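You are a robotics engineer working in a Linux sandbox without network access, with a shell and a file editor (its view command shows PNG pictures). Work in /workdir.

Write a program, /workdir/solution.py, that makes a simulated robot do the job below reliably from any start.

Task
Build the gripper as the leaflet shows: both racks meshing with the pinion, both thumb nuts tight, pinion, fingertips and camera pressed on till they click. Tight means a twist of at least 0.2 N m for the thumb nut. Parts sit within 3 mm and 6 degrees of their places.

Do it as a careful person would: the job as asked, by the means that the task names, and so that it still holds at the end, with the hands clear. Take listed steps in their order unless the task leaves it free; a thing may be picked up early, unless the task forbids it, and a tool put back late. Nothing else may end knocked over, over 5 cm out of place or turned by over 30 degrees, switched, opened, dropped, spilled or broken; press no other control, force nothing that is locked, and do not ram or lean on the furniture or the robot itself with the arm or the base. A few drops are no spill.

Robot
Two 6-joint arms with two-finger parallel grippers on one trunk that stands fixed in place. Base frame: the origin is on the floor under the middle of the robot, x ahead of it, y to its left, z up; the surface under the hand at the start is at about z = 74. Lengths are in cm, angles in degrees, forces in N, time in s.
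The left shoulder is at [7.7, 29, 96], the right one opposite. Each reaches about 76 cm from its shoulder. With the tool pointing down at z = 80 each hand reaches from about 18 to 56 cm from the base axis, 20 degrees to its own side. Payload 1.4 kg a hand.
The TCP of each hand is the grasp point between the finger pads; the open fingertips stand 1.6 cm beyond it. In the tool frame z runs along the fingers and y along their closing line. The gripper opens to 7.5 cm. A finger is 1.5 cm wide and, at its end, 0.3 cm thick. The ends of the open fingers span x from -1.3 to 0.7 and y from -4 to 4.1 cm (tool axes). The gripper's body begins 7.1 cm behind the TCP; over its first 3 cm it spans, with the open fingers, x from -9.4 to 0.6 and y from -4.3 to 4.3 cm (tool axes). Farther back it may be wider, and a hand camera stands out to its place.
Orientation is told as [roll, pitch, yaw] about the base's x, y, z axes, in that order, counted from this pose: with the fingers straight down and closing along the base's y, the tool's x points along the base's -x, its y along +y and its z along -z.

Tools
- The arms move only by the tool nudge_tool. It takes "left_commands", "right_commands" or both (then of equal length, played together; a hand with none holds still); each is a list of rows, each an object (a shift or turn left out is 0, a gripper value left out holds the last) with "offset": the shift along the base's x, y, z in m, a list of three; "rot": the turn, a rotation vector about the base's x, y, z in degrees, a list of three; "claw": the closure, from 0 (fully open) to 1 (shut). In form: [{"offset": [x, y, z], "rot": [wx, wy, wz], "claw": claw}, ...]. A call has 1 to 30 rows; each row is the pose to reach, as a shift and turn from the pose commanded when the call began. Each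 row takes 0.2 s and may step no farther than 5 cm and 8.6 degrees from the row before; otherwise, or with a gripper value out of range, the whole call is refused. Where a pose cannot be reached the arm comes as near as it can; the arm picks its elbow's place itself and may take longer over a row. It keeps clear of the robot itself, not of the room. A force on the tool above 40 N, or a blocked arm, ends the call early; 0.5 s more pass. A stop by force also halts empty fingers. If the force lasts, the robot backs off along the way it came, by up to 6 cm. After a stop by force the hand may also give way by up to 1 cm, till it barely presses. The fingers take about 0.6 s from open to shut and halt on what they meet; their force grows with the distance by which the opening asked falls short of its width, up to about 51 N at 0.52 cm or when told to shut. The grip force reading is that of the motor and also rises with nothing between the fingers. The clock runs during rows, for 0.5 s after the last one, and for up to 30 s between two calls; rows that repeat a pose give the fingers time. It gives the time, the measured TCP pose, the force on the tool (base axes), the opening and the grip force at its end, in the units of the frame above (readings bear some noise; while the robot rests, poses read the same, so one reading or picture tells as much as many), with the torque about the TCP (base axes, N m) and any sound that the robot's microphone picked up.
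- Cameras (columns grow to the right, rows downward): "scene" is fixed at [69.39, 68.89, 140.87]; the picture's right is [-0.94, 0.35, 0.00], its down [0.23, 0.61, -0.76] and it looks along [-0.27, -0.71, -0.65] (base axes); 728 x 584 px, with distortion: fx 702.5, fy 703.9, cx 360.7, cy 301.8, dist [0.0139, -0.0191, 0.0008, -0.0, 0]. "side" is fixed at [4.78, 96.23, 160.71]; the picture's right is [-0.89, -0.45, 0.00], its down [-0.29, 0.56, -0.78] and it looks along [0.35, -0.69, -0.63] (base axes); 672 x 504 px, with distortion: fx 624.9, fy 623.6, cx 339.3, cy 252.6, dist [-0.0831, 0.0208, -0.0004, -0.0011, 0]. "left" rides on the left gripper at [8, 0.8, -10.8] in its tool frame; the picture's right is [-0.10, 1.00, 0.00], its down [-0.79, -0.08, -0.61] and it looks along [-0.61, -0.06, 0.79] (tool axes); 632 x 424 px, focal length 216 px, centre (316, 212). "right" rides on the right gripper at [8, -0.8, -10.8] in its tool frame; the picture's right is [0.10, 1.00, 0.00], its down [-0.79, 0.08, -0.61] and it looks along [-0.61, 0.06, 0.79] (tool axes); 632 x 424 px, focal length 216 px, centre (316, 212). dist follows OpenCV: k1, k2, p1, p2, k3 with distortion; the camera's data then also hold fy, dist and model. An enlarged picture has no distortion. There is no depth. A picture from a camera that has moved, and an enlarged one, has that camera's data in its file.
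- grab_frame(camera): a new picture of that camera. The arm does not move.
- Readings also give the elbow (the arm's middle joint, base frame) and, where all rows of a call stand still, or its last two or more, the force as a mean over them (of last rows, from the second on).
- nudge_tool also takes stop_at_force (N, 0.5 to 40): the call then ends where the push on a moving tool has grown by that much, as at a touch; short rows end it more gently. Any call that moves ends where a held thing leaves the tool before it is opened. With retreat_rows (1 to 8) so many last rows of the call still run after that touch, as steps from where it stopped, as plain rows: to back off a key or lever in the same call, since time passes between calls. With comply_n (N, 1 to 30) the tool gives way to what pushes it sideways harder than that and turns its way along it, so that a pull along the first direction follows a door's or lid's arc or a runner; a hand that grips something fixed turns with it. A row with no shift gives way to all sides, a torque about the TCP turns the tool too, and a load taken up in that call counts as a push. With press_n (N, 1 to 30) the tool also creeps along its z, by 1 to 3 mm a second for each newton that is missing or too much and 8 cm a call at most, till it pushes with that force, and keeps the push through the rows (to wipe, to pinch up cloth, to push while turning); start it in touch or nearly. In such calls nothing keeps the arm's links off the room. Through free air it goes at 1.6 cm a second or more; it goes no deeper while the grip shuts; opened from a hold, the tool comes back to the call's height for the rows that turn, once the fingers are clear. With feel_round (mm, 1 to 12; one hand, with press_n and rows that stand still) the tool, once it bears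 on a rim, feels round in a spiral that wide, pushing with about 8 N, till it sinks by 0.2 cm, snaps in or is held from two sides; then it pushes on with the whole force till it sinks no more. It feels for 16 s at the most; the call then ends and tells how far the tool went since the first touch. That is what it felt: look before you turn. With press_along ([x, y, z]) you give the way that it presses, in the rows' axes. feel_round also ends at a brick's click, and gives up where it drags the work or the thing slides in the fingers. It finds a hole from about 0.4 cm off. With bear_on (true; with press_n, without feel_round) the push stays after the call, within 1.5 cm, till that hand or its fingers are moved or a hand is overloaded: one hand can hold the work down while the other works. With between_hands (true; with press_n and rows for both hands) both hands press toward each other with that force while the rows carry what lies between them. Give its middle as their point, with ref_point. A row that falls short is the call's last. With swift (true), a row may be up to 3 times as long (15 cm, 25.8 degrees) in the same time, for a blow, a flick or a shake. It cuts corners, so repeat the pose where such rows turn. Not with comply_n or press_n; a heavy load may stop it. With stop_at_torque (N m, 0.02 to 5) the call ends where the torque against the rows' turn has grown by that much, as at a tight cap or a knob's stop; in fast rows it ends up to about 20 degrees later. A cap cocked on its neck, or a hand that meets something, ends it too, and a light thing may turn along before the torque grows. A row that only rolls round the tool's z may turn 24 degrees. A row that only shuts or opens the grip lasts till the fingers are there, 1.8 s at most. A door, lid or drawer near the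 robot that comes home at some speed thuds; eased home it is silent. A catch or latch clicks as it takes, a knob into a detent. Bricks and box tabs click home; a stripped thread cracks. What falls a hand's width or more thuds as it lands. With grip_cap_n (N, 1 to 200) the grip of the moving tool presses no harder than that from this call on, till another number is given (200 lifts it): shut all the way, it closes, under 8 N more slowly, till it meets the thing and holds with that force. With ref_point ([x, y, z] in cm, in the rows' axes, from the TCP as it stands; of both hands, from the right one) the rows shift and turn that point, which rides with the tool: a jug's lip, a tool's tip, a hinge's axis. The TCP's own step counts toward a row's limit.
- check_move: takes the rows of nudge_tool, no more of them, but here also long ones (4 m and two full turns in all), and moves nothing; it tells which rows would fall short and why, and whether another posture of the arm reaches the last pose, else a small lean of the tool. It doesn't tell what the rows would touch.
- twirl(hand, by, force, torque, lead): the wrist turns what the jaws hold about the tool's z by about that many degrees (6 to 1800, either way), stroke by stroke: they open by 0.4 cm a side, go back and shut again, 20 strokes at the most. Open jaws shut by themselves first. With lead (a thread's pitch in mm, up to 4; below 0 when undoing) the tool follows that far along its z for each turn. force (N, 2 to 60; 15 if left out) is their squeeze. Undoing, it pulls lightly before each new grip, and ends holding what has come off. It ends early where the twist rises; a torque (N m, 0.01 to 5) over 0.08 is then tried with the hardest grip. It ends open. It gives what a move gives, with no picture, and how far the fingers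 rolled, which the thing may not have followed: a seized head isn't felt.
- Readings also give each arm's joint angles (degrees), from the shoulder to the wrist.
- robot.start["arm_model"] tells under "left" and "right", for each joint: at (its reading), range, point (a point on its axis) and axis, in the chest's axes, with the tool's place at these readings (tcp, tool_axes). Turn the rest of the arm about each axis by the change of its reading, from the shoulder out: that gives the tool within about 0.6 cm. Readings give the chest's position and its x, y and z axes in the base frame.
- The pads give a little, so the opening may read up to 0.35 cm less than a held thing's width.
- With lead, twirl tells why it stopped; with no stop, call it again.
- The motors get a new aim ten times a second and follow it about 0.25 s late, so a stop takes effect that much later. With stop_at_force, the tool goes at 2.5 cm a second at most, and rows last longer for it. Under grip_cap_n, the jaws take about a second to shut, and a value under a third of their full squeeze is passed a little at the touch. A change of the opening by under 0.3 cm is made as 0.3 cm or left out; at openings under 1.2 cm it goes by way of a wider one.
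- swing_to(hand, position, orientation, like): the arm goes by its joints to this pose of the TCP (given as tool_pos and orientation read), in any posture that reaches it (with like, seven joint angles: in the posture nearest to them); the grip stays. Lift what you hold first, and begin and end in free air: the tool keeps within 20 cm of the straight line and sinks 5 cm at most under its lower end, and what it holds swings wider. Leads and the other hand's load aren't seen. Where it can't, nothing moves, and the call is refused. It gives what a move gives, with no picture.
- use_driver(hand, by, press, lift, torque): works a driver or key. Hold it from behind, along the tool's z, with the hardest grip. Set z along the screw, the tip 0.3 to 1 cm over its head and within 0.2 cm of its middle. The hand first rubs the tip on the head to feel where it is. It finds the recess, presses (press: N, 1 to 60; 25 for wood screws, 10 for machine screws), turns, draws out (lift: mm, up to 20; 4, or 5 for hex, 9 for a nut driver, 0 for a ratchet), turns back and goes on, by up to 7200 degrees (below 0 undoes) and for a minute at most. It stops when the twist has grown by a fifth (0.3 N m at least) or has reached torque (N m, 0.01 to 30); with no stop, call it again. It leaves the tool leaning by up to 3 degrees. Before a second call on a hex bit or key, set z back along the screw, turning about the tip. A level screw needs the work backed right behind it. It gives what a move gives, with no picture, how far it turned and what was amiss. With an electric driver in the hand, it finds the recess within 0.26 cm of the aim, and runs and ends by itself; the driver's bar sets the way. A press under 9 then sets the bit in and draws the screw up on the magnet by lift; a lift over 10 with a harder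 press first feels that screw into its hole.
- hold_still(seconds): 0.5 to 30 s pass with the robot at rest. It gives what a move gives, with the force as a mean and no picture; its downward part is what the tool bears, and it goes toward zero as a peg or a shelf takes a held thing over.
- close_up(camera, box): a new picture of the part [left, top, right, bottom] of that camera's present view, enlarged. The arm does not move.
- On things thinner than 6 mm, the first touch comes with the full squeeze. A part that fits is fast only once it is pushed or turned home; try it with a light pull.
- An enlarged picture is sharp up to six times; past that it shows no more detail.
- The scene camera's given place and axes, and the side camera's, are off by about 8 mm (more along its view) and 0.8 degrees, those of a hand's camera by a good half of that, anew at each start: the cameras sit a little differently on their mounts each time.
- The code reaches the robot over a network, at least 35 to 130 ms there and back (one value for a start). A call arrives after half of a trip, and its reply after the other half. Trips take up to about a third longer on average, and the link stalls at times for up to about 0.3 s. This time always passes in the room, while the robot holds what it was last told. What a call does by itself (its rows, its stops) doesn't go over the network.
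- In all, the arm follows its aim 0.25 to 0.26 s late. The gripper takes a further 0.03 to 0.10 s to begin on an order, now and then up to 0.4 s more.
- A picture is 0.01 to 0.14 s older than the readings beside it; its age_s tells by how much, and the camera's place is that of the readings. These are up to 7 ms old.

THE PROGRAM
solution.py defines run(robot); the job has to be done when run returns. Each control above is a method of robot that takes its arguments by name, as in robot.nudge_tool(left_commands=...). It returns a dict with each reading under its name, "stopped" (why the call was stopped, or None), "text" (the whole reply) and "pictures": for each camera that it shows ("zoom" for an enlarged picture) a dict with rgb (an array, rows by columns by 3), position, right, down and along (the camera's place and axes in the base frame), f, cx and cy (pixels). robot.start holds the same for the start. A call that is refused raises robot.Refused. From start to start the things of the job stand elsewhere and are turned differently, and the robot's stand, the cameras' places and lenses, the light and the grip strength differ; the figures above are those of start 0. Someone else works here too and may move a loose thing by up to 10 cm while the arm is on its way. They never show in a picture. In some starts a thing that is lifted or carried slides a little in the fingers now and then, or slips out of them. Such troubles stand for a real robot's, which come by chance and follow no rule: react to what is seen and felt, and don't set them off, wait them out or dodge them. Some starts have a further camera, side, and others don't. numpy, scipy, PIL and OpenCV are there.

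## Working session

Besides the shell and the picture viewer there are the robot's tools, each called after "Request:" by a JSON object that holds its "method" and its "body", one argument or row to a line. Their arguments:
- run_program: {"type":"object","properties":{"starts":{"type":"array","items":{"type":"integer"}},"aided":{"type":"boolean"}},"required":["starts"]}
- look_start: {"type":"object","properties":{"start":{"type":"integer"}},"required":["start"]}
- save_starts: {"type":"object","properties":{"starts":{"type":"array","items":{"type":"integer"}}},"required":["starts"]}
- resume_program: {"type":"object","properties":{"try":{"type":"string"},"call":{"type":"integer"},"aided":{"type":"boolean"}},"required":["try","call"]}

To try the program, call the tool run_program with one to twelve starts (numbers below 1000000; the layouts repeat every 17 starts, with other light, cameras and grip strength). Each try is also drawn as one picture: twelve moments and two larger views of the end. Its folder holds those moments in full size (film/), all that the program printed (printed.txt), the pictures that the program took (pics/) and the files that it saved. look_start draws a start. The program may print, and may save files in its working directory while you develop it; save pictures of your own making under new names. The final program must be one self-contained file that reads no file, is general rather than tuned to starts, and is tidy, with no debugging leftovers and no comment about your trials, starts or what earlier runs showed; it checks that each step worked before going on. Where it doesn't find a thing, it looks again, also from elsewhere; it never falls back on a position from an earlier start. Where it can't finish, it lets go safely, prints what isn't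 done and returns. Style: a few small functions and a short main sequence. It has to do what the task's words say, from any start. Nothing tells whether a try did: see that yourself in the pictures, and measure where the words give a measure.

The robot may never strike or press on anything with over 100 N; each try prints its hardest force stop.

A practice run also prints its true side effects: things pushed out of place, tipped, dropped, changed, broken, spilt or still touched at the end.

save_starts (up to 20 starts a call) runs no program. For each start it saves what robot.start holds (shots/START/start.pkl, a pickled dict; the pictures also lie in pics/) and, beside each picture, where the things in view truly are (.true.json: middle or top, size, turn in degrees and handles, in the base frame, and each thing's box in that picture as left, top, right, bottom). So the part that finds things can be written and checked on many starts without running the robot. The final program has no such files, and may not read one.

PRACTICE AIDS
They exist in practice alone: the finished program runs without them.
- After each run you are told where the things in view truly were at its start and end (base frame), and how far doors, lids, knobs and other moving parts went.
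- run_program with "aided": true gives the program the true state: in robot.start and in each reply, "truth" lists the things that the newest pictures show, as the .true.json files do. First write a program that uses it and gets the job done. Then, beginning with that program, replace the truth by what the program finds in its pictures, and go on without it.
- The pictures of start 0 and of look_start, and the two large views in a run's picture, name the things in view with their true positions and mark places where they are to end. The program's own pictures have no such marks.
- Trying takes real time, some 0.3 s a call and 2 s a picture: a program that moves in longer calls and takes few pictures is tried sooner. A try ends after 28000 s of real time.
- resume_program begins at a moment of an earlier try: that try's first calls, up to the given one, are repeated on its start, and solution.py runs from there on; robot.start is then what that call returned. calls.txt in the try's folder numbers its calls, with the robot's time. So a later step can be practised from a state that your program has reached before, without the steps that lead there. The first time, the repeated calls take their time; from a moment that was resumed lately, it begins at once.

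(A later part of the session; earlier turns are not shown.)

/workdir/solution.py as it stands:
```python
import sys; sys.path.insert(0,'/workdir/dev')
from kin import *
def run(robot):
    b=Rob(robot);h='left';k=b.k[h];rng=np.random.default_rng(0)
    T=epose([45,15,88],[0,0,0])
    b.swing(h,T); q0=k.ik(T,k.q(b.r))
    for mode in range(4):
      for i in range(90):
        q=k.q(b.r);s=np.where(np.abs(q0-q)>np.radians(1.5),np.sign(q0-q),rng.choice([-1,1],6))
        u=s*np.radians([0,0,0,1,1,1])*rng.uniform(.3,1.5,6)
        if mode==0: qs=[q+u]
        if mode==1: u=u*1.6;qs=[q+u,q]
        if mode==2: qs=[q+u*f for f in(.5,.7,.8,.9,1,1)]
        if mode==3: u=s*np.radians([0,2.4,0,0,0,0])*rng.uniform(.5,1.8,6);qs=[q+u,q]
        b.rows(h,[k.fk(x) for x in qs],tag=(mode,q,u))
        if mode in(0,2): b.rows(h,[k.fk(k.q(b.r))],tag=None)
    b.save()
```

```bash
cd /workdir && ls && wc -l src/*.py dev/*.py && cat build.py
```

```text
build.py
dev
leaflet.png
m.png
pics
runs
shots
solution.py
src
start0
  250 src/a_geo.py
  141 src/b_vis.py
  171 src/c_arm.py
   14 dev/a1.py
   10 dev/a2.py
   12 dev/a3.py
    8 dev/a4.py
   20 dev/a5.py
   14 dev/a6.py
   50 dev/bundle.py
   18 dev/cal.py
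   24 dev/cal2.py
   14 dev/cal3.py
   16 dev/hook.py
   30 dev/jawfit.py
   68 dev/kin.py
  566 dev/main.py
   78 dev/models.py
   20 dev/plot.py
   11 dev/show.py
  127 dev/vis.py
 1662 total
import glob,sys
s='\n\n'.join(open(f).read().rstrip('\n')+'\n' for f in sorted(glob.glob('/workdir/src/*.py')))
open('/workdir/dev/main.py','w').write(s)
if sys.argv[1:]==['final']: open('/workdir/solution.py','w').write(s)
```

```bash
cd /workdir && cat src/a_geo.py src/b_vis.py
```

```text
"""Builds the gripper of the leaflet from the parts that lie on the table.

The hand cameras fit edge models of the parts, first to find them, then to line the held part up
with its seat. Lengths are in cm and angles in radians; poses are 4 x 4 matrices.
"""
from itertools import product

import cv2
import numpy as np
from scipy.optimize import least_squares
from scipy.spatial import ConvexHull
from scipy.spatial.transform import Rotation

X, Y, Z = np.eye(3)
DEG = np.pi / 180
TABLE = 74.0


class Trouble(Exception):
    """A step did not work out."""


# ---------------------------------------------------------------- poses

def unit(v):
    return v / (np.linalg.norm(v, axis=-1, keepdims=True) + 1e-12)


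def pose(at=(0, 0, 0), turn=(0, 0, 0)):
    """The pose with this position and rotation vector (or rotation matrix)."""
    turn = np.asarray(turn, float)
    T = np.eye(4)
    T[:3, :3] = turn if turn.ndim == 2 else cv2.Rodrigues(turn)[0]
    T[:3, 3] = at
    return T


def spin(degrees, axis=Z):
    return pose(turn=degrees * DEG * axis)


def inv(T):
    return pose(-T[:3, :3].T @ T[:3, 3], T[:3, :3].T)


def apply(T, points):
    return points @ T[:3, :3].T + T[:3, 3]


def rotvec(R):
    return Rotation.from_matrix(R[:3, :3]).as_rotvec()


def change(A, B):
    """Shift and turn from pose A to pose B, in A's axes."""
    D = inv(A) @ B
    return np.r_[D[:3, 3], rotvec(D)]


def error(A, B):
    """Shift and turn from pose A to pose B, in the base axes."""
    return np.r_[B[:3, 3] - A[:3, 3], rotvec(B[:3, :3] @ A[:3, :3].T)]


def raised(T, height):
    return pose(height * Z) @ T


def level(T):
    """The pose turned by the least angle that brings its steepest axis upright."""
    k = np.abs(T[2, :3]).argmax()
    axis = T[:3, k] * np.sign(T[2, k])
    return pose(T[:3, 3], spin(np.arccos(min(axis[2], 1)) / DEG, unit(np.cross(axis, Z)))[:3, :3] @ T[:3, :3])


def turned(axis, angle, v):
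    """Vectors v turned about one axis, each by its own angle."""
    c, s = np.cos(angle)[..., None], np.sin(angle)[..., None]
    return v * c + np.cross(axis, v) * s + axis * (v @ axis)[..., None] * (1 - c)


def angle_about(axis, a, b):
    return np.arctan2(np.cross(a, b) @ axis, (a * b).sum(-1) - (a @ axis) * (b @ axis))


# ---------------------------------------------------------------- shapes of the parts

def rect(x0, x1, y0, y1):
    return np.array([[x0, y0], [x1, y0], [x1, y1], [x0, y1]], float)


def ring(r, n, x=0, y=0):
    a = np.arange(n) * 2 * np.pi / n
    return np.c_[x + r * np.cos(a), y + r * np.sin(a)]


class Shape:
    """A thing as convex solids and as points along its edges.

    A row of `points` holds the centre of the edge's rounding, the edge's direction, the normals of
    its two faces, the rounding's radius, and whether the edge shows only as an outline.
    """

    def __init__(self, step=0.08):
        self.step, self.points, self.solids, self.planes = step, np.zeros((0, 14)), [], []

    def edge(self, a, b, n1, n2, round_=0, outline=False):
        a, b, n1, n2 = (np.array(v, float) for v in (a, b, n1, n2))
        length = np.linalg.norm(b - a)
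        spare = 0 if outline else min(round_ + 0.03, length / 4)
        n = max(1, round((length - 2 * spare) / self.step))
        along = spare + (length - 2 * spare) * (np.arange(n)[:, None] + 0.5) / n
        centres = a + unit(b - a) * along - round_ * (n1 + n2) / (1 + n1 @ n2)
        rest = np.tile(np.r_[unit(b - a), n1, n2, round_, outline], (n, 1))
        self.points = np.vstack([self.points, np.c_[centres, rest]])
        return self

    def rim(self, corners, z, up=1, side=1, round_=0, closed=True):
        """A level polygon of edges; `up` -1 on an underside, `side` -1 round a hole."""
        for a, b in zip(corners if closed else corners[:-1], np.roll(corners, -1, 0)):
            self.edge([*a, z], [*b, z], up * Z, side * unit(np.cross([*(b - a), 0], Z)), round_)
        return self

    def circle(self, r, z, x=0, y=0, up=1, side=1, round_=0):
        n = max(16, round(2 * np.pi * r / self.step))
        out, top = np.c_[ring(1, n), np.zeros(n)], np.tile(up * Z, (n, 1))
        centres = [x, y, z] + out * r - round_ * (top + side * out)
        rows = np.c_[centres, np.cross(Z, out), top, side * out, np.full(n, round_), np.zeros(n)]
        self.points = np.vstack([self.points, rows])
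        return self

    def uprights(self, corners, z0, z1, round_=0, outline=False):
        normals = unit(np.cross(np.c_[np.roll(corners, -1, 0) - corners, np.zeros(len(corners))], Z))
        for p, n1, n2 in zip(corners, np.roll(normals, 1, 0), normals):
            self.edge([*p, z0], [*p, z1], n1, n2, round_, outline)
        return self

    def hull(self, vertices):
        self.solids.append(np.array(vertices, float))
        self.planes.append(np.unique(ConvexHull(vertices).equations.round(5), axis=0))
        return self

    def prism(self, corners, z0, z1):
        return self.hull([[*p, z] for z in (z0, z1) for p in corners])

    def box(self, x0, x1, y0, y1, z0, z1, round_=0, foot=False):
        corners = rect(x0, x1, y0, y1)
        self.rim(corners, z1, round_=round_).uprights(corners, z0, z1, round_).prism(corners, z0, z1)
        return self.rim(corners, z0, -1, round_=round_) if foot else self

    def rod(self, r, z0, z1, x=0):
        return self.uprights(rect(x - r, x + r, -r, r), z0, z1, r, True).prism(ring(r, 12, x), z0, z1)

    @property
    def vertices(self):
        return np.vstack(self.solids)


def body_shape():
    s = Shape(0.12).box(-6.6, 6.6, -2.9, 2.9, 0, 3.14)
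    s.rim(rect(-1.06, 3.06, -1.05, 1.05), 3.14, side=-1).rim(rect(-3.65, 4.42, -2.41, -1.34), 3.14, side=-1)
    s.rim(np.array([[3.65, 2.41], [-4.42, 2.41], [-4.42, 1.34], [3.2, 1.34]]), 3.14, side=-1, closed=False)
    for x in (-5.2, 5.2):
        s.rod(0.295, 3.14, 7.4, x).circle(0.2, 7.5, x)
    return s.box(-1.39, 1.39, -4.8, -2.8, 0, 1.72).box(-0.59, 0.59, -4.2, -3.66, 1.72, 2.82, 0.03)


def servo_shape():
    s = Shape().box(-1, 3, -1, 1, 0, 3.75, 0.06, True).box(-1.7, 3.7, -0.9, 0.9, 2.8, 3.05, 0.03, True)
    for x, y in product((-1.4, 3.41), (-0.5, 0.5)):
        s.circle(0.205, 3.05, x, y)
    return s.rod(0.66, 3.75, 3.9).circle(0.66, 3.9).rod(0.29, 3.9, 4.33).circle(0.22, 4.4)


def pinion_shape():
    s = Shape(0.06)
    for k, side in product(range(16), (1, -1)):
        flank = np.array([[1.02, -0.158 * side, 0], [1.35, -0.054 * side, 0]])[::side]
        s.rim(apply(spin(22.5 * k), flank)[:, :2], 1.0, closed=False)
    return s.prism(ring(1.35, 16), 0, 1.0).rod(0.38, 1.0, 1.7).circle(0.285, 1.79)


def bearing_shape():
    s = Shape(0.06).rod(1.1, 0.04, 0.64).circle(1.1, 0.64).circle(1.1, 0.04, up=-1)
    return s.circle(0.922, 0.68).circle(0.568, 0.68)


def rack_shape():
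    s = Shape().box(-3.2, 3.2, -0.486, 0.486, 0, 2.69, 0.04, True)
    s.box(1.22, 2.36, -0.405, 0.405, 2.6, 4.81, 0.06)
    for x, side in product(-3.007 + 0.4712 * np.arange(11), (1, -1)):
        s.rim(np.array([[x + 0.16 * side, 0.486], [x + 0.042 * side, 0.83]])[::side], 2.69, closed=False)
    return s.prism(rect(-3.15, 1.85, 0.4, 0.8), 1.83, 2.69)


def spacer_shape():
    s = Shape(0.05).rod(0.7, 0, 2.3).circle(0.7, 2.3, round_=0.03).circle(0.7, 0, up=-1, round_=0.03)
    return s.circle(0.33, 2.24, side=-1).circle(0.33, 0.06, up=-1, side=-1)


def cover_shape():
    s = Shape(0.12).box(-6.6, 6.6, -2.9, 2.9, 0, 0.65, foot=True).circle(1.18, 0.65, side=-1)
    for k in (1, -1):
        s.circle(0.36, 0.65, k * 5.2, side=-1).rim(k * rect(-3.85, -0.55, 1.37, 2.35), 0.65, side=-1)
    return s


def nut_shape():
    s = Shape(0.06).rod(1.25, 0.49, 1.2).circle(1.25, 1.2).circle(1.25, 0.49, up=-1)
    return s.circle(1.15, 1.3).circle(0.32, 1.3, side=-1).prism(ring(0.8, 12), 0, 1.3)


def finger_shape():
    s = Shape().box(-0.95, 0.95, -0.75, 2.76, 0, 1.6, 0.02, True)
    s.rim(rect(-0.635, 0.635, -0.435, 0.435), 1.6, side=-1)
    return s.box(-0.645, 0.645, 0.99, 2.76, 1.5, 3.97, 0.06).box(-0.4, 0.4, 1.085, 2.66, 3.9, 6.0, 0.06)


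def tip_shape():
    s = Shape(0.05).box(-0.74, 0.74, -1.14, 1.14, 0, 2.05, foot=True)
    s.rim(rect(-0.44, 0.44, -0.84, 0.84), 0, -1, -1)
    return s.box(-0.74, 0.74, -1.13, 1.13, 1.9, 2.5, 0.15)


def camera_shape():
    s = Shape(0.06).box(-1.1, 1.1, -0.8, 0.8, 0, 2.6, 0.02, True)
    s.rim(rect(-0.633, 0.633, -0.33, 0.33), 0, -1, -1)
    return s.rod(0.59, 2.6, 3.18).circle(0.59, 3.22, round_=0.04)


def jaws_shape(gap):
    """The robot's two fingers in the tool frame."""
    s = Shape(0.1)
    for k in (1, -1):
        def line(xs, thickness=(0, 0, 0)):
            return [np.array([x, k * (gap / 2 + t), z]) for x, t, z in zip(xs, thickness, (1.53, -1.19, -4.3))]
        front, back = line((0.61, 0.66, 0.66)), line((-0.59, -2.57, -4.33))
        outer = line((0.66, 0.64, 0.64), (0.26, 0.76, 2.03))
        for i in (0, 1):
            s.edge(*back[i:i + 2], -k * Y, [-0.8, 0, 0.6]).edge(*front[i:i + 2], -k * Y, X, outline=True)
            s.edge(*outer[i:i + 2], X, unit(np.array([-0.1, k, 0.4])))
            s.hull(front[i:i + 2] + outer[i:i + 2] + back[i:i + 2] + [back[i] + k * 0.25 * Y, back[i + 1] + k * 0.5 * Y])
        s.edge(front[0], back[0], -k * Y, Z).edge(front[0], outer[0], X, Z)
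        s.prism(rect(-9.4, 0.7, *sorted((k * gap / 2, k * (gap / 2 + 2.6)))), -7.1, -4.3)
    return s.prism(rect(-9.4, 1.0, -6, 6), -10, -6.4)


SHAPES = dict(body=body_shape(), servo=servo_shape(), pinion=pinion_shape(), bearing=bearing_shape(),
              rack=rack_shape(), spacer=spacer_shape(), cover=cover_shape(), nut=nut_shape(),
              finger=finger_shape(), tip=tip_shape(), camera=camera_shape())
# ---------------------------------------------------------------- fitting shapes to pictures

class Picture:
    """A camera's picture, with the camera's pose in the base frame."""

    def __init__(self, data, camera=None):
        self.rgb = data["rgb"]
        self.f, self.centre = data["f"], np.array([data["cx"], data["cy"]]) - 0.5
        self.size = np.array(self.rgb.shape[1::-1])
        axes = Rotation.from_matrix(np.array([data["right"], data["down"], data["along"]]).T)
        self.camera = pose(data["position"], axes.as_matrix()) if camera is None else camera
        self.smooth = cv2.GaussianBlur(self.rgb.astype(np.float32), (0, 0), 0.8)
        self.blockers, self.maps = [], {}

    def pixels(self, points):
        local = apply(inv(self.camera), points)
        return local[..., :2] / np.maximum(local[..., 2:], 0.1) * self.f + self.centre

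    def on_plane(self, uv, z):
        """Where the rays through these pixels meet the level plane at height z."""
        uv = np.asarray(uv, float)
        rays = np.concatenate([(uv - self.centre) / self.f, np.ones_like(uv[..., :1])], -1) @ self.camera[:3, :3].T
        return self.camera[:3, 3] + rays * (z - self.camera[2, 3]) / np.minimum(rays[..., 2:], -1e-3)

    def hides(self, points, blockers):
        """Which points lie behind one of the (shape, pose, margin) blockers."""
        hidden = np.zeros(len(points), bool)
        for shape, T, margin in blockers:
            start = apply(inv(T), points)
            ray = apply(inv(T), self.camera[:3, 3]) - start
            for planes in shape.planes:
                rate = planes[:, :3] @ ray.T
                t = (margin - planes[:, 3:] - planes[:, :3] @ start.T) / np.where(rate == 0, 1e-9, rate)
                hidden |= np.where(rate < 0, t, 0).max(0) < np.where(rate >= 0, t, 1).min(0)
        return hidden

    def edges(self, shape, T, blockers=(), every=1):
        """The shape's edge points that are in sight: in the base frame, as pixels, and their normals there."""
        E = shape.points[::every]
        centre, along, n1, n2 = E[:, :3], E[:, 3:6], E[:, 6:9], E[:, 9:12]
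        view = unit(apply(inv(T), self.camera[:3, 3]) - centre)
        front1, front2 = (n1 * view).sum(1) > 0, (n2 * view).sum(1) > 0
        grazing = unit(np.cross(along, view))
        grazing *= np.sign((grazing * (n1 + n2)).sum(1))[:, None]
        points = apply(T, centre + E[:, 12:13] * np.where((front1 ^ front2)[:, None], grazing, unit(n1 + n2)))
        uv = self.pixels(points)
        seen = ((front1 ^ front2) | (front1 & front2 & (E[:, 13] == 0))) & ((uv > 3) & (uv < self.size - 4)).all(1)
        seen[seen] = ~self.hides(points[seen], [(shape, T, -0.025), *self.blockers, *blockers])
        points, uv = points[seen], uv[seen]
        d = unit(self.pixels(points + 0.01 * along[seen] @ T[:3, :3].T) - uv)
        return points, uv, np.c_[d[:, 1], -d[:, 0]]

    def steps(self, uv, normals, reach):
        """How far along each normal the likeliest colour step lies, and how much it counts."""
        s = np.arange(-int(reach) - 3, int(reach) + 4.0)
        grid = uv[:, None] + s[:, None] * normals[:, None]
        across = np.c_[-normals[:, 1], normals[:, 0]][:, None]
        profile = sum(cv2.remap(self.smooth, (grid + k * across).astype(np.float32), None, cv2.INTER_LINEAR,
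                                borderMode=cv2.BORDER_REPLICATE) for k in (-1.5, 0, 1.5)) / 3
        slope = np.linalg.norm(profile[:, 2:] - profile[:, :-2], axis=2) / 2
        slope *= np.sqrt(130 / (profile[:, 1:-1].mean((1, 2))[:, None] + 30))
        s, a, b, c = s[2:-2], slope[:, :-2], slope[:, 1:-1], slope[:, 2:]
        merit = np.where((b >= a) & (b > c) & (b > 1.5), b / (b + 6), 0) * np.exp(-0.5 * (s / (0.6 * reach)) ** 2)
        best = np.arange(len(uv)), merit.argmax(1)
        a, b, c = a[best], b[best], c[best]
        fraction = np.clip(0.5 * (a - c) / np.minimum(a - 2 * b + c, -1e-6), -0.5, 0.5)
        return s[best[1]] + fraction, np.where(merit[best] > 0, b / (b + 6), 0)

    def fit(self, shapes, T, spread, reaches=(12, 8, 5, 3, 2, 2), blockers=(), prior=None, axes=None):
        """Refines the pose T of a rigid group of (shape, pose in the group); gives it with a score from 0 to 1.

        `spread` tells how far it may shift and turn from the prior, along the group's or the given axes.
        """
        prior = T if prior is None else prior
        frame = np.kron(np.eye(2), np.eye(3) if axes is None else axes[:3, :3].T @ T[:3, :3])
        stiffness = frame.T @ np.diag(1 / np.square(spread)) @ frame
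        for reach in reaches:
            placed = [(shape, T @ at, 0.02) for shape, at in shapes]
            found = [self.edges(shape, at, [*blockers, *placed[:i], *placed[i + 1:]], 1 + (reach > 6))
                     for i, (shape, at, _) in enumerate(placed)]
            points, uv, normals = (np.vstack(column) for column in zip(*found))
            if len(points) < 12:
                return T, 0.0
            offset, weight = self.steps(uv, normals, reach)
            local = apply(inv(self.camera), points)
            g = normals * self.f / local[:, 2:]
            g = np.c_[g, -(g * local[:, :2]).sum(1) / local[:, 2]] @ self.camera[:3, :3].T @ T[:3, :3]
            J, x = np.c_[g, np.cross(apply(inv(T), points), g)], np.zeros(6)
            for width in (reach, 0.6 * reach, 0.4 * reach):
                w = weight / (1 + ((offset - J @ x) / width) ** 2) ** 2 / (1 + 0.3 * reach) ** 2
                x = np.linalg.solve(J.T @ (J * w[:, None]) + stiffness, J.T @ (w * offset) + stiffness @ change(T, prior))
            T = T @ pose(x[:3], x[3:])
        return T, float(np.mean(weight * (np.abs(offset - J @ x) < 1.3)))

    def edge_maps(self, scale):
        """How strongly the shrunken picture shows an edge, for each of twelve directions."""
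        if scale not in self.maps:
            small = cv2.resize(self.smooth, None, fx=1 / scale, fy=1 / scale, interpolation=cv2.INTER_AREA)
            small = cv2.GaussianBlur(small, (0, 0), 0.6)
            gain = np.sqrt(130 / (small.mean(2, keepdims=True) + 30))
            gx, gy = (cv2.Sobel(small, -1, k, 1 - k, scale=1 / 8) * gain for k in (1, 0))
            maps = []
            for c, s in ring(1, 24)[:12]:
                g = np.linalg.norm(gx * c + gy * s, axis=2) - 1.5 * np.linalg.norm(gy * c - gx * s, axis=2)
                maps.append(cv2.GaussianBlur((g.clip(0) / (g.clip(0) + 6)).astype(np.float32), (0, 0), 0.8))
            self.maps[scale] = np.array(maps)
        return self.maps[scale]

    def slide(self, shapes, T, reach, blockers=(), level_=False):
        """Shifts the group across the view (or along the table) by up to `reach` to where its edges match best."""
        placed = [(shape, T @ at, 0.02) for shape, at in shapes]
        found = [self.edges(shape, at, [*blockers, *placed[:i], *placed[i + 1:]], 2)
                 for i, (shape, at, _) in enumerate(placed)]
        points, uv, normals = (np.vstack(column) for column in zip(*found))
        if len(points) < 8:
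            return T, 0.0
        depth = apply(inv(self.camera), points)[:, 2].mean()
        scale = int(np.clip(np.ptp(uv, axis=0).max() / 45, 2, 6))
        r = int(reach * self.f / depth / scale) + 1
        maps = np.pad(self.edge_maps(scale), ((0, 0), (r + 1, r + 1), (r + 1, r + 1)))
        k = np.round(np.arctan2(normals[:, 1], normals[:, 0]) * 12 / np.pi).astype(int) % 12
        u, v = np.round((uv + 0.5) / scale + 0.5).astype(int).T
        match = np.lib.stride_tricks.sliding_window_view(maps, (2 * r + 1, 2 * r + 1), (1, 2))[k, v, u].mean(0)
        moved = (np.array(np.unravel_index(match.argmax(), match.shape))[::-1] - r) * scale
        middle = points.mean(0)
        if level_:
            shift = self.on_plane(self.pixels(middle) + moved, middle[2]) - middle
        else:
            shift = self.camera[:3, :2] @ moved * depth / self.f
        return pose(shift) @ T, float(match.max())

    def silhouette(self, shape, T):
        mask = np.zeros(self.size[::-1], np.uint8)
        for solid in shape.solids:
            outline = cv2.convexHull(self.pixels(apply(T, solid)).clip(-5000, 5000).round().astype(np.int32))
            cv2.fillConvexPoly(mask, outline, 1)
        return mask > 0


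def alone(name):
    return [(SHAPES[name], np.eye(4))]
```

```bash
cd /workdir && cat src/c_arm.py dev/hook.py dev/plot.py
```

```text
# ---------------------------------------------------------------- the arms

JOINTS = [0, 1, 3, 4, 5, 6]
DOWN = spin(180, Y)
FRICTION = np.array([0.3, 1.2, 0.7, 0.6, 0.72, 0.65]) * DEG
STIFFNESS = np.array([60, 60, 60, 30, 6, 6]) * 100.0
OPEN = 7.5


def tool_pose(at, yaw=0, lean=0):
    """Fingers down at this point; the hand then leans toward its camera's side by `lean` degrees."""
    return pose(at) @ spin(yaw) @ spin(-lean, Y) @ DOWN


class Arm:
    """One arm with its hand and camera. Joint angles are the motors' readings; poses are true ones."""

    def __init__(self, robot, side):
        self.robot, self.side = robot, side
        model, chest = robot.start["arm_model"][side], np.round(robot.start["chest position"], 1)
        self.home, self.limits = np.radians(model["at"])[JOINTS], np.radians(model["range"])[JOINTS]
        self.pivots, self.axes = np.array(model["point"])[JOINTS] + chest, unit(np.array(model["axis"])[JOINTS])
        self.home_tool = pose(model["tcp"] + chest, Rotation.from_matrix(np.array(model["tool_axes"]).T).as_matrix())
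        self.bias, self.sounds = np.zeros(6), ""
        self.read(robot.start)
        self.lens = Picture(robot.start["pictures"][side])
        self.mount = inv(self.chain(self.q)[0]) @ self.lens.camera
        self.aim, self.opening = self.chain(self.q)[0], OPEN

    def chain(self, q):
        """The tool's pose and its Jacobian for these angles of the links."""
        T, axes, pivots = np.eye(4), [], []
        for axis, pivot, angle in zip(self.axes, self.pivots, q - self.home):
            axes.append(T[:3, :3] @ axis)
            pivots.append(apply(T, pivot))
            R = cv2.Rodrigues(axis * angle)[0]
            T = T @ pose(pivot - R @ pivot, R)
        T = T @ self.home_tool
        return T, np.c_[np.cross(axes, T[:3, 3] - pivots), axes].T

    def tool(self, q=None):
        return self.chain((self.q if q is None else q) + self.bias)[0]

    def jacobian(self):
        return self.chain(self.q + self.bias)[1]

    def angles(self, T):
        """Joint angles for a stack of tool poses, in closed form; nan where the arm is too short."""
        (a0, n, _, _, a4, a5), (p0, p1, p2, p3, p4, p5) = self.axes, self.pivots
        wrist0 = p4 + a4 * ((p5 - p4) @ a4)
        R = T[..., :3, :3] @ self.home_tool[:3, :3].T
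        wrist = R @ (wrist0 - self.home_tool[:3, 3]) + T[..., :3, 3]
        d0 = angle_about(a0, wrist0 - p0, wrist - p0)
        roll_axis = turned(a0, -d0, R @ a5)
        yaw_axis = unit(np.cross(n, roll_axis)) * np.sign(np.cross(n, a5) @ a4)
        pitch = angle_about(n, a4, yaw_axis)
        d4 = angle_about(a4, a5, turned(n, -pitch, roll_axis))
        d5 = -angle_about(a5, a4, (turned(a0, d0, yaw_axis)[..., None, :] @ R)[..., 0, :])
        reach = p0 + turned(a0, -d0, wrist - p0) - turned(n, pitch, wrist0 - p3) - p1
        upper, fore = p2 - p1, p3 - p2
        cosine = ((reach ** 2).sum(-1) - upper @ upper - fore @ fore) / 2 / np.sqrt((upper @ upper) * (fore @ fore))
        d2 = np.arccos(np.where(np.abs(cosine) < 1, cosine, np.nan)) - angle_about(n, upper, fore)
        d1 = angle_about(n, upper + turned(n, d2, fore), reach)
        q = self.home + np.stack([d0, d1, d2, pitch - d1 - d2, d4, d5], -1) - self.bias
        return (q + np.pi) % (2 * np.pi) - np.pi

    def room(self, q):
        """The least angle that the joints have left before their ends, in degrees."""
        low = np.maximum(self.limits[:, 0], np.array([-90, -90, 20, -90, 15, -180]) * DEG)
        return np.nan_to_num(np.minimum(q - low, self.limits[:, 1] - q).min(-1) / DEG, nan=-99)

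    def solve(self, T):
        q = self.angles(T)
        if self.room(q) < -3:
            raise Trouble(f"the {self.side} arm cannot reach")
        F, J = self.chain(q + self.bias)
        return (q + np.linalg.solve(J, error(F, T))).clip(*(self.limits + [0.3 * DEG, -0.3 * DEG]).T)

    def read(self, reply):
        """Takes the readings over; the tool's pose makes the coarsely given joint angles finer."""
        q = np.radians(reply[self.side + "_joint angles"])[JOINTS]
        turn = Rotation.from_euler("xyz", reply[self.side + "_orientation"], degrees=True).as_matrix()
        self.reading = pose(reply[self.side + "_tool_pos"], turn) @ DOWN
        F, J = self.chain(q)
        weights = np.array([0.1, 0.1, 0.1, 1, 1, 1])
        self.q = q + np.linalg.lstsq(np.vstack([J * weights[:, None], np.eye(6)]),
                                     np.r_[error(F, self.reading) * weights, np.zeros(6)], rcond=None)[0]
        self.gap = reply[self.side + "_finger_gap"]
        self.sounds += " ".join(line for line in reply["text"].splitlines() if "click" in line or "thud" in line)

    def rows(self, path, pace=1.0):
        """The motors' aims along a path of joint angles, with as many in between as the step limits ask."""
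        aims, last = [], self.aim
        for q in path:
            step = error(last, self.chain(q)[0])
            n = int(max(np.linalg.norm(step[:3]) / 4.5, np.linalg.norm(step[3:]) / (8 * DEG)) / pace) + 1
            aims += [pose(last[:3, 3] + step[:3] * k / n, pose(turn=step[3:] * k / n)[:3, :3] @ last[:3, :3])
                     for k in range(1, n + 1)]
            last = aims[-1]
        return aims

    def commands(self, aims):
        steps = [error(self.aim, aim) for aim in aims]
        return {self.side + "_commands": [dict(offset=(s[:3] / 100).tolist(), rot=(s[3:] / DEG).tolist(),
                                               claw=float(np.clip(1 - self.opening / OPEN, 0, 1))) for s in steps]}

    def play(self, path, pace=1.0, **options):
        aims = self.rows(path, pace)
        for k in range(0, len(aims), 30):
            reply = self.robot.nudge_tool(**self.commands(aims[k:k + 30]), **options)
            self.aim = aims[k:k + 30][-1]
            self.read(reply)
            if reply["stopped"]:
                self.aim = self.reading
                raise Trouble(f"the {self.side} arm was stopped: {reply['stopped']}")

    def rest(self):
        """Takes the strain off the joints."""
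        self.play([self.q])

    def anchor(self):
        """Makes the motors' aim known again, in free air."""
        angles = Rotation.from_matrix((self.reading @ DOWN)[:3, :3]).as_euler("xyz", degrees=True)
        self.aim = self.reading
        self.read(self.robot.swing_to(hand=self.side, position=self.aim[:3, 3].tolist(), orientation=angles.tolist()))

    def open_to(self, gap, **options):
        self.opening = min(gap, OPEN)
        self.play([self.q] * 5, **options)

    def follow(self, path, pace=1.0):
        """Goes along a path of joint angles, leading each joint by the lag that its friction causes."""
        path = np.array([self.q, *path])
        moves = np.diff(path, axis=0)
        total = np.abs(moves).sum(0)
        lead = FRICTION * np.clip(moves / (np.abs(moves).max(0) * 0.15 + 1e-9), -1, 1) * np.clip(total / (0.3 * DEG), 0, 1)
        self.play([path[0] + lead[0], *(path[1:] + lead), path[-1] + lead[-1]], pace)

    def line(self, T, step=1.5):
        """Moves the tool straight to T."""
        start = self.tool()
        way = error(start, T)
        n = int(max(np.linalg.norm(way[:3]) / step, np.linalg.norm(way[3:]) / (6 * DEG))) + 1
        self.follow([self.solve(pose(start[:3, 3] + way[:3] * k / n, pose(turn=way[3:] * k / n)[:3, :3] @ start[:3, :3]))
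                     for k in range(1, n + 1)])

    def look(self, at=None, radius=None, near=None):
        """A picture of the hand camera: the whole view, or enlarged round a point."""
        self.lens.camera = self.tool() @ self.mount
        if at is None:
            data = self.robot.grab_frame(camera=self.side)["pictures"][self.side]
        else:
            size, distance = self.lens.size, np.linalg.norm(at - self.lens.camera[:3, 3])
            stretch = distance / max(apply(inv(self.lens.camera), at)[2], 0.3 * distance)
            half = size / 2 * np.clip(radius / distance * self.lens.f * stretch ** 1.5 / (size[1] / 2), 1 / 6, 0.99)
            middle = self.lens.pixels(at).clip(half, size - half)
            box = np.r_[middle - half, middle + half].round().astype(int).tolist()
            data = self.robot.close_up(camera=self.side, box=box)["pictures"]["zoom"]
        picture = Picture(data, self.lens.camera)
        picture.blockers = [(jaws_shape(self.gap), self.tool(), 0.04)]
        return picture

    def find_mount(self):
        """Finds from its view of the open fingers how the camera sits on the hand."""
        picture = self.look(apply(self.tool(), -0.8 * Z), 5.0)
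        picture.blockers, jaws = [], [(jaws_shape(self.gap), np.eye(4))]
        T = picture.slide(jaws, self.tool(), 1.3)[0]
        T, score = picture.fit(jaws, T, [0.5] * 3 + [0.007] * 3, (16, 12, 8, 5, 3, 2, 2), prior=self.tool())
        if score > 0.5:
            self.mount = inv(T) @ picture.camera
        return score > 0.5
"""development wrapper: records pictures, prints, and draws overlays"""
import sys,pickle,time,cv2,numpy as np,os
import main as M
np.set_printoptions(precision=2,suppress=True,linewidth=200)
NAMES={'gripper body':'body','servo':'servo','ball bearing':'bearing','cover plate':'cover','gear rack':'rack','black spacer':'spacer','gripper finger':'finger','brass pinion':'pinion','thumb nut':'nut','rubber fingertip':'tip','wrist camera':'camera'}
def draw(pic,items,gamma=.7,k=1,crop=False,text=''):
    im=cv2.resize((255*(pic.rgb[...,::-1]/255.)**gamma).astype(np.uint8),None,fx=k,fy=k,interpolation=cv2.INTER_CUBIC);U=[np.zeros((0,2))]
    for i,(shape,T) in enumerate(items):
        P,uv,N=pic.edges(shape,T,[(s,t,.02) for j,(s,t) in enumerate(items) if j!=i]);U.append(uv)
        if not len(P): continue
        d,w=pic.steps(uv,N,2)
        for p,ok in zip((uv+.5)*k-.5,(np.abs(d)<1.3)&(w>0)): cv2.circle(im,tuple(np.round(p*16).astype(int)),10,(0,255,255) if ok else (255,0,255),-1,cv2.LINE_AA,4)
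    U=np.vstack(U)*k
    if crop and len(U): a=np.maximum(U.min(0)-25,0).astype(int);b=(U.max(0)+25).astype(int);im=im[a[1]:b[1],a[0]:b[0]].copy()
    cv2.putText(im,text,(3,14),0,.45,(255,255,255),1,cv2.LINE_AA);return im
def pack(pic): return dict(rgb=pic.rgb,f=pic.f,cx=pic.centre[0]+.5,cy=pic.centre[1]+.5,right=pic.camera[:3,0],down=pic.camera[:3,1],along=pic.camera[:3,2],position=pic.camera[:3,3])
import numpy as np,cv2
def panel(series,w=420,h=300,title='',xl=None,yl=None,line=False):
    im=np.full((h,w,3),255,np.uint8)
    X=np.concatenate([np.asarray(s[0],float) for s in series]);Y=np.concatenate([np.asarray(s[1],float) for s in series])
    xl=xl or (X.min(),X.max());yl=yl or (Y.min(),Y.max())
    f=lambda x,y:(int(35+(x-xl[0])/(xl[1]-xl[0]+1e-9)*(w-45)),int(h-18-(y-yl[0])/(yl[1]-yl[0]+1e-9)*(h-35)))
    for ax,l in enumerate((xl,yl)):
        st=10**np.floor(np.log10((l[1]-l[0]+1e-9)/3));st*=[1,2,5][int(np.searchsorted([7,15],(l[1]-l[0])/st))]
        for t in np.arange(np.ceil(l[0]/st)*st,l[1]+1e-9,st):
            a,b=(f(t,yl[0]),f(t,yl[1])) if ax==0 else (f(xl[0],t),f(xl[1],t))
            cv2.line(im,a,b,(220,220,220));cv2.putText(im,'%g'%round(t,6),(a[0]-8,h-4) if ax==0 else (0,a[1]+4),0,.35,(0,0,0))
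    for s,c in zip(series,[(255,0,0),(0,0,255),(0,150,0),(0,140,255),(200,0,200),(0,0,0)]*3):
        P=[f(x,y) for x,y in zip(*s)]
        for p in P: cv2.circle(im,p,2,c,-1)
        if line: cv2.polylines(im,[np.array(P)],0,c)
    cv2.putText(im,title,(40,12),0,.45,(0,0,0));return im
def grid(ims,n,fn='/workdir/m.png'):
    h=max(i.shape[0] for i in ims);w=max(i.shape[1] for i in ims)
    ims=[cv2.copyMakeBorder(i,0,h-i.shape[0],0,w-i.shape[1],0) for i in ims];ims+=[ims[0]*0]*(-len(ims)%n)
    cv2.imwrite(fn,np.vstack([np.hstack(ims[i:i+n]) for i in range(0,len(ims),n)]))
```

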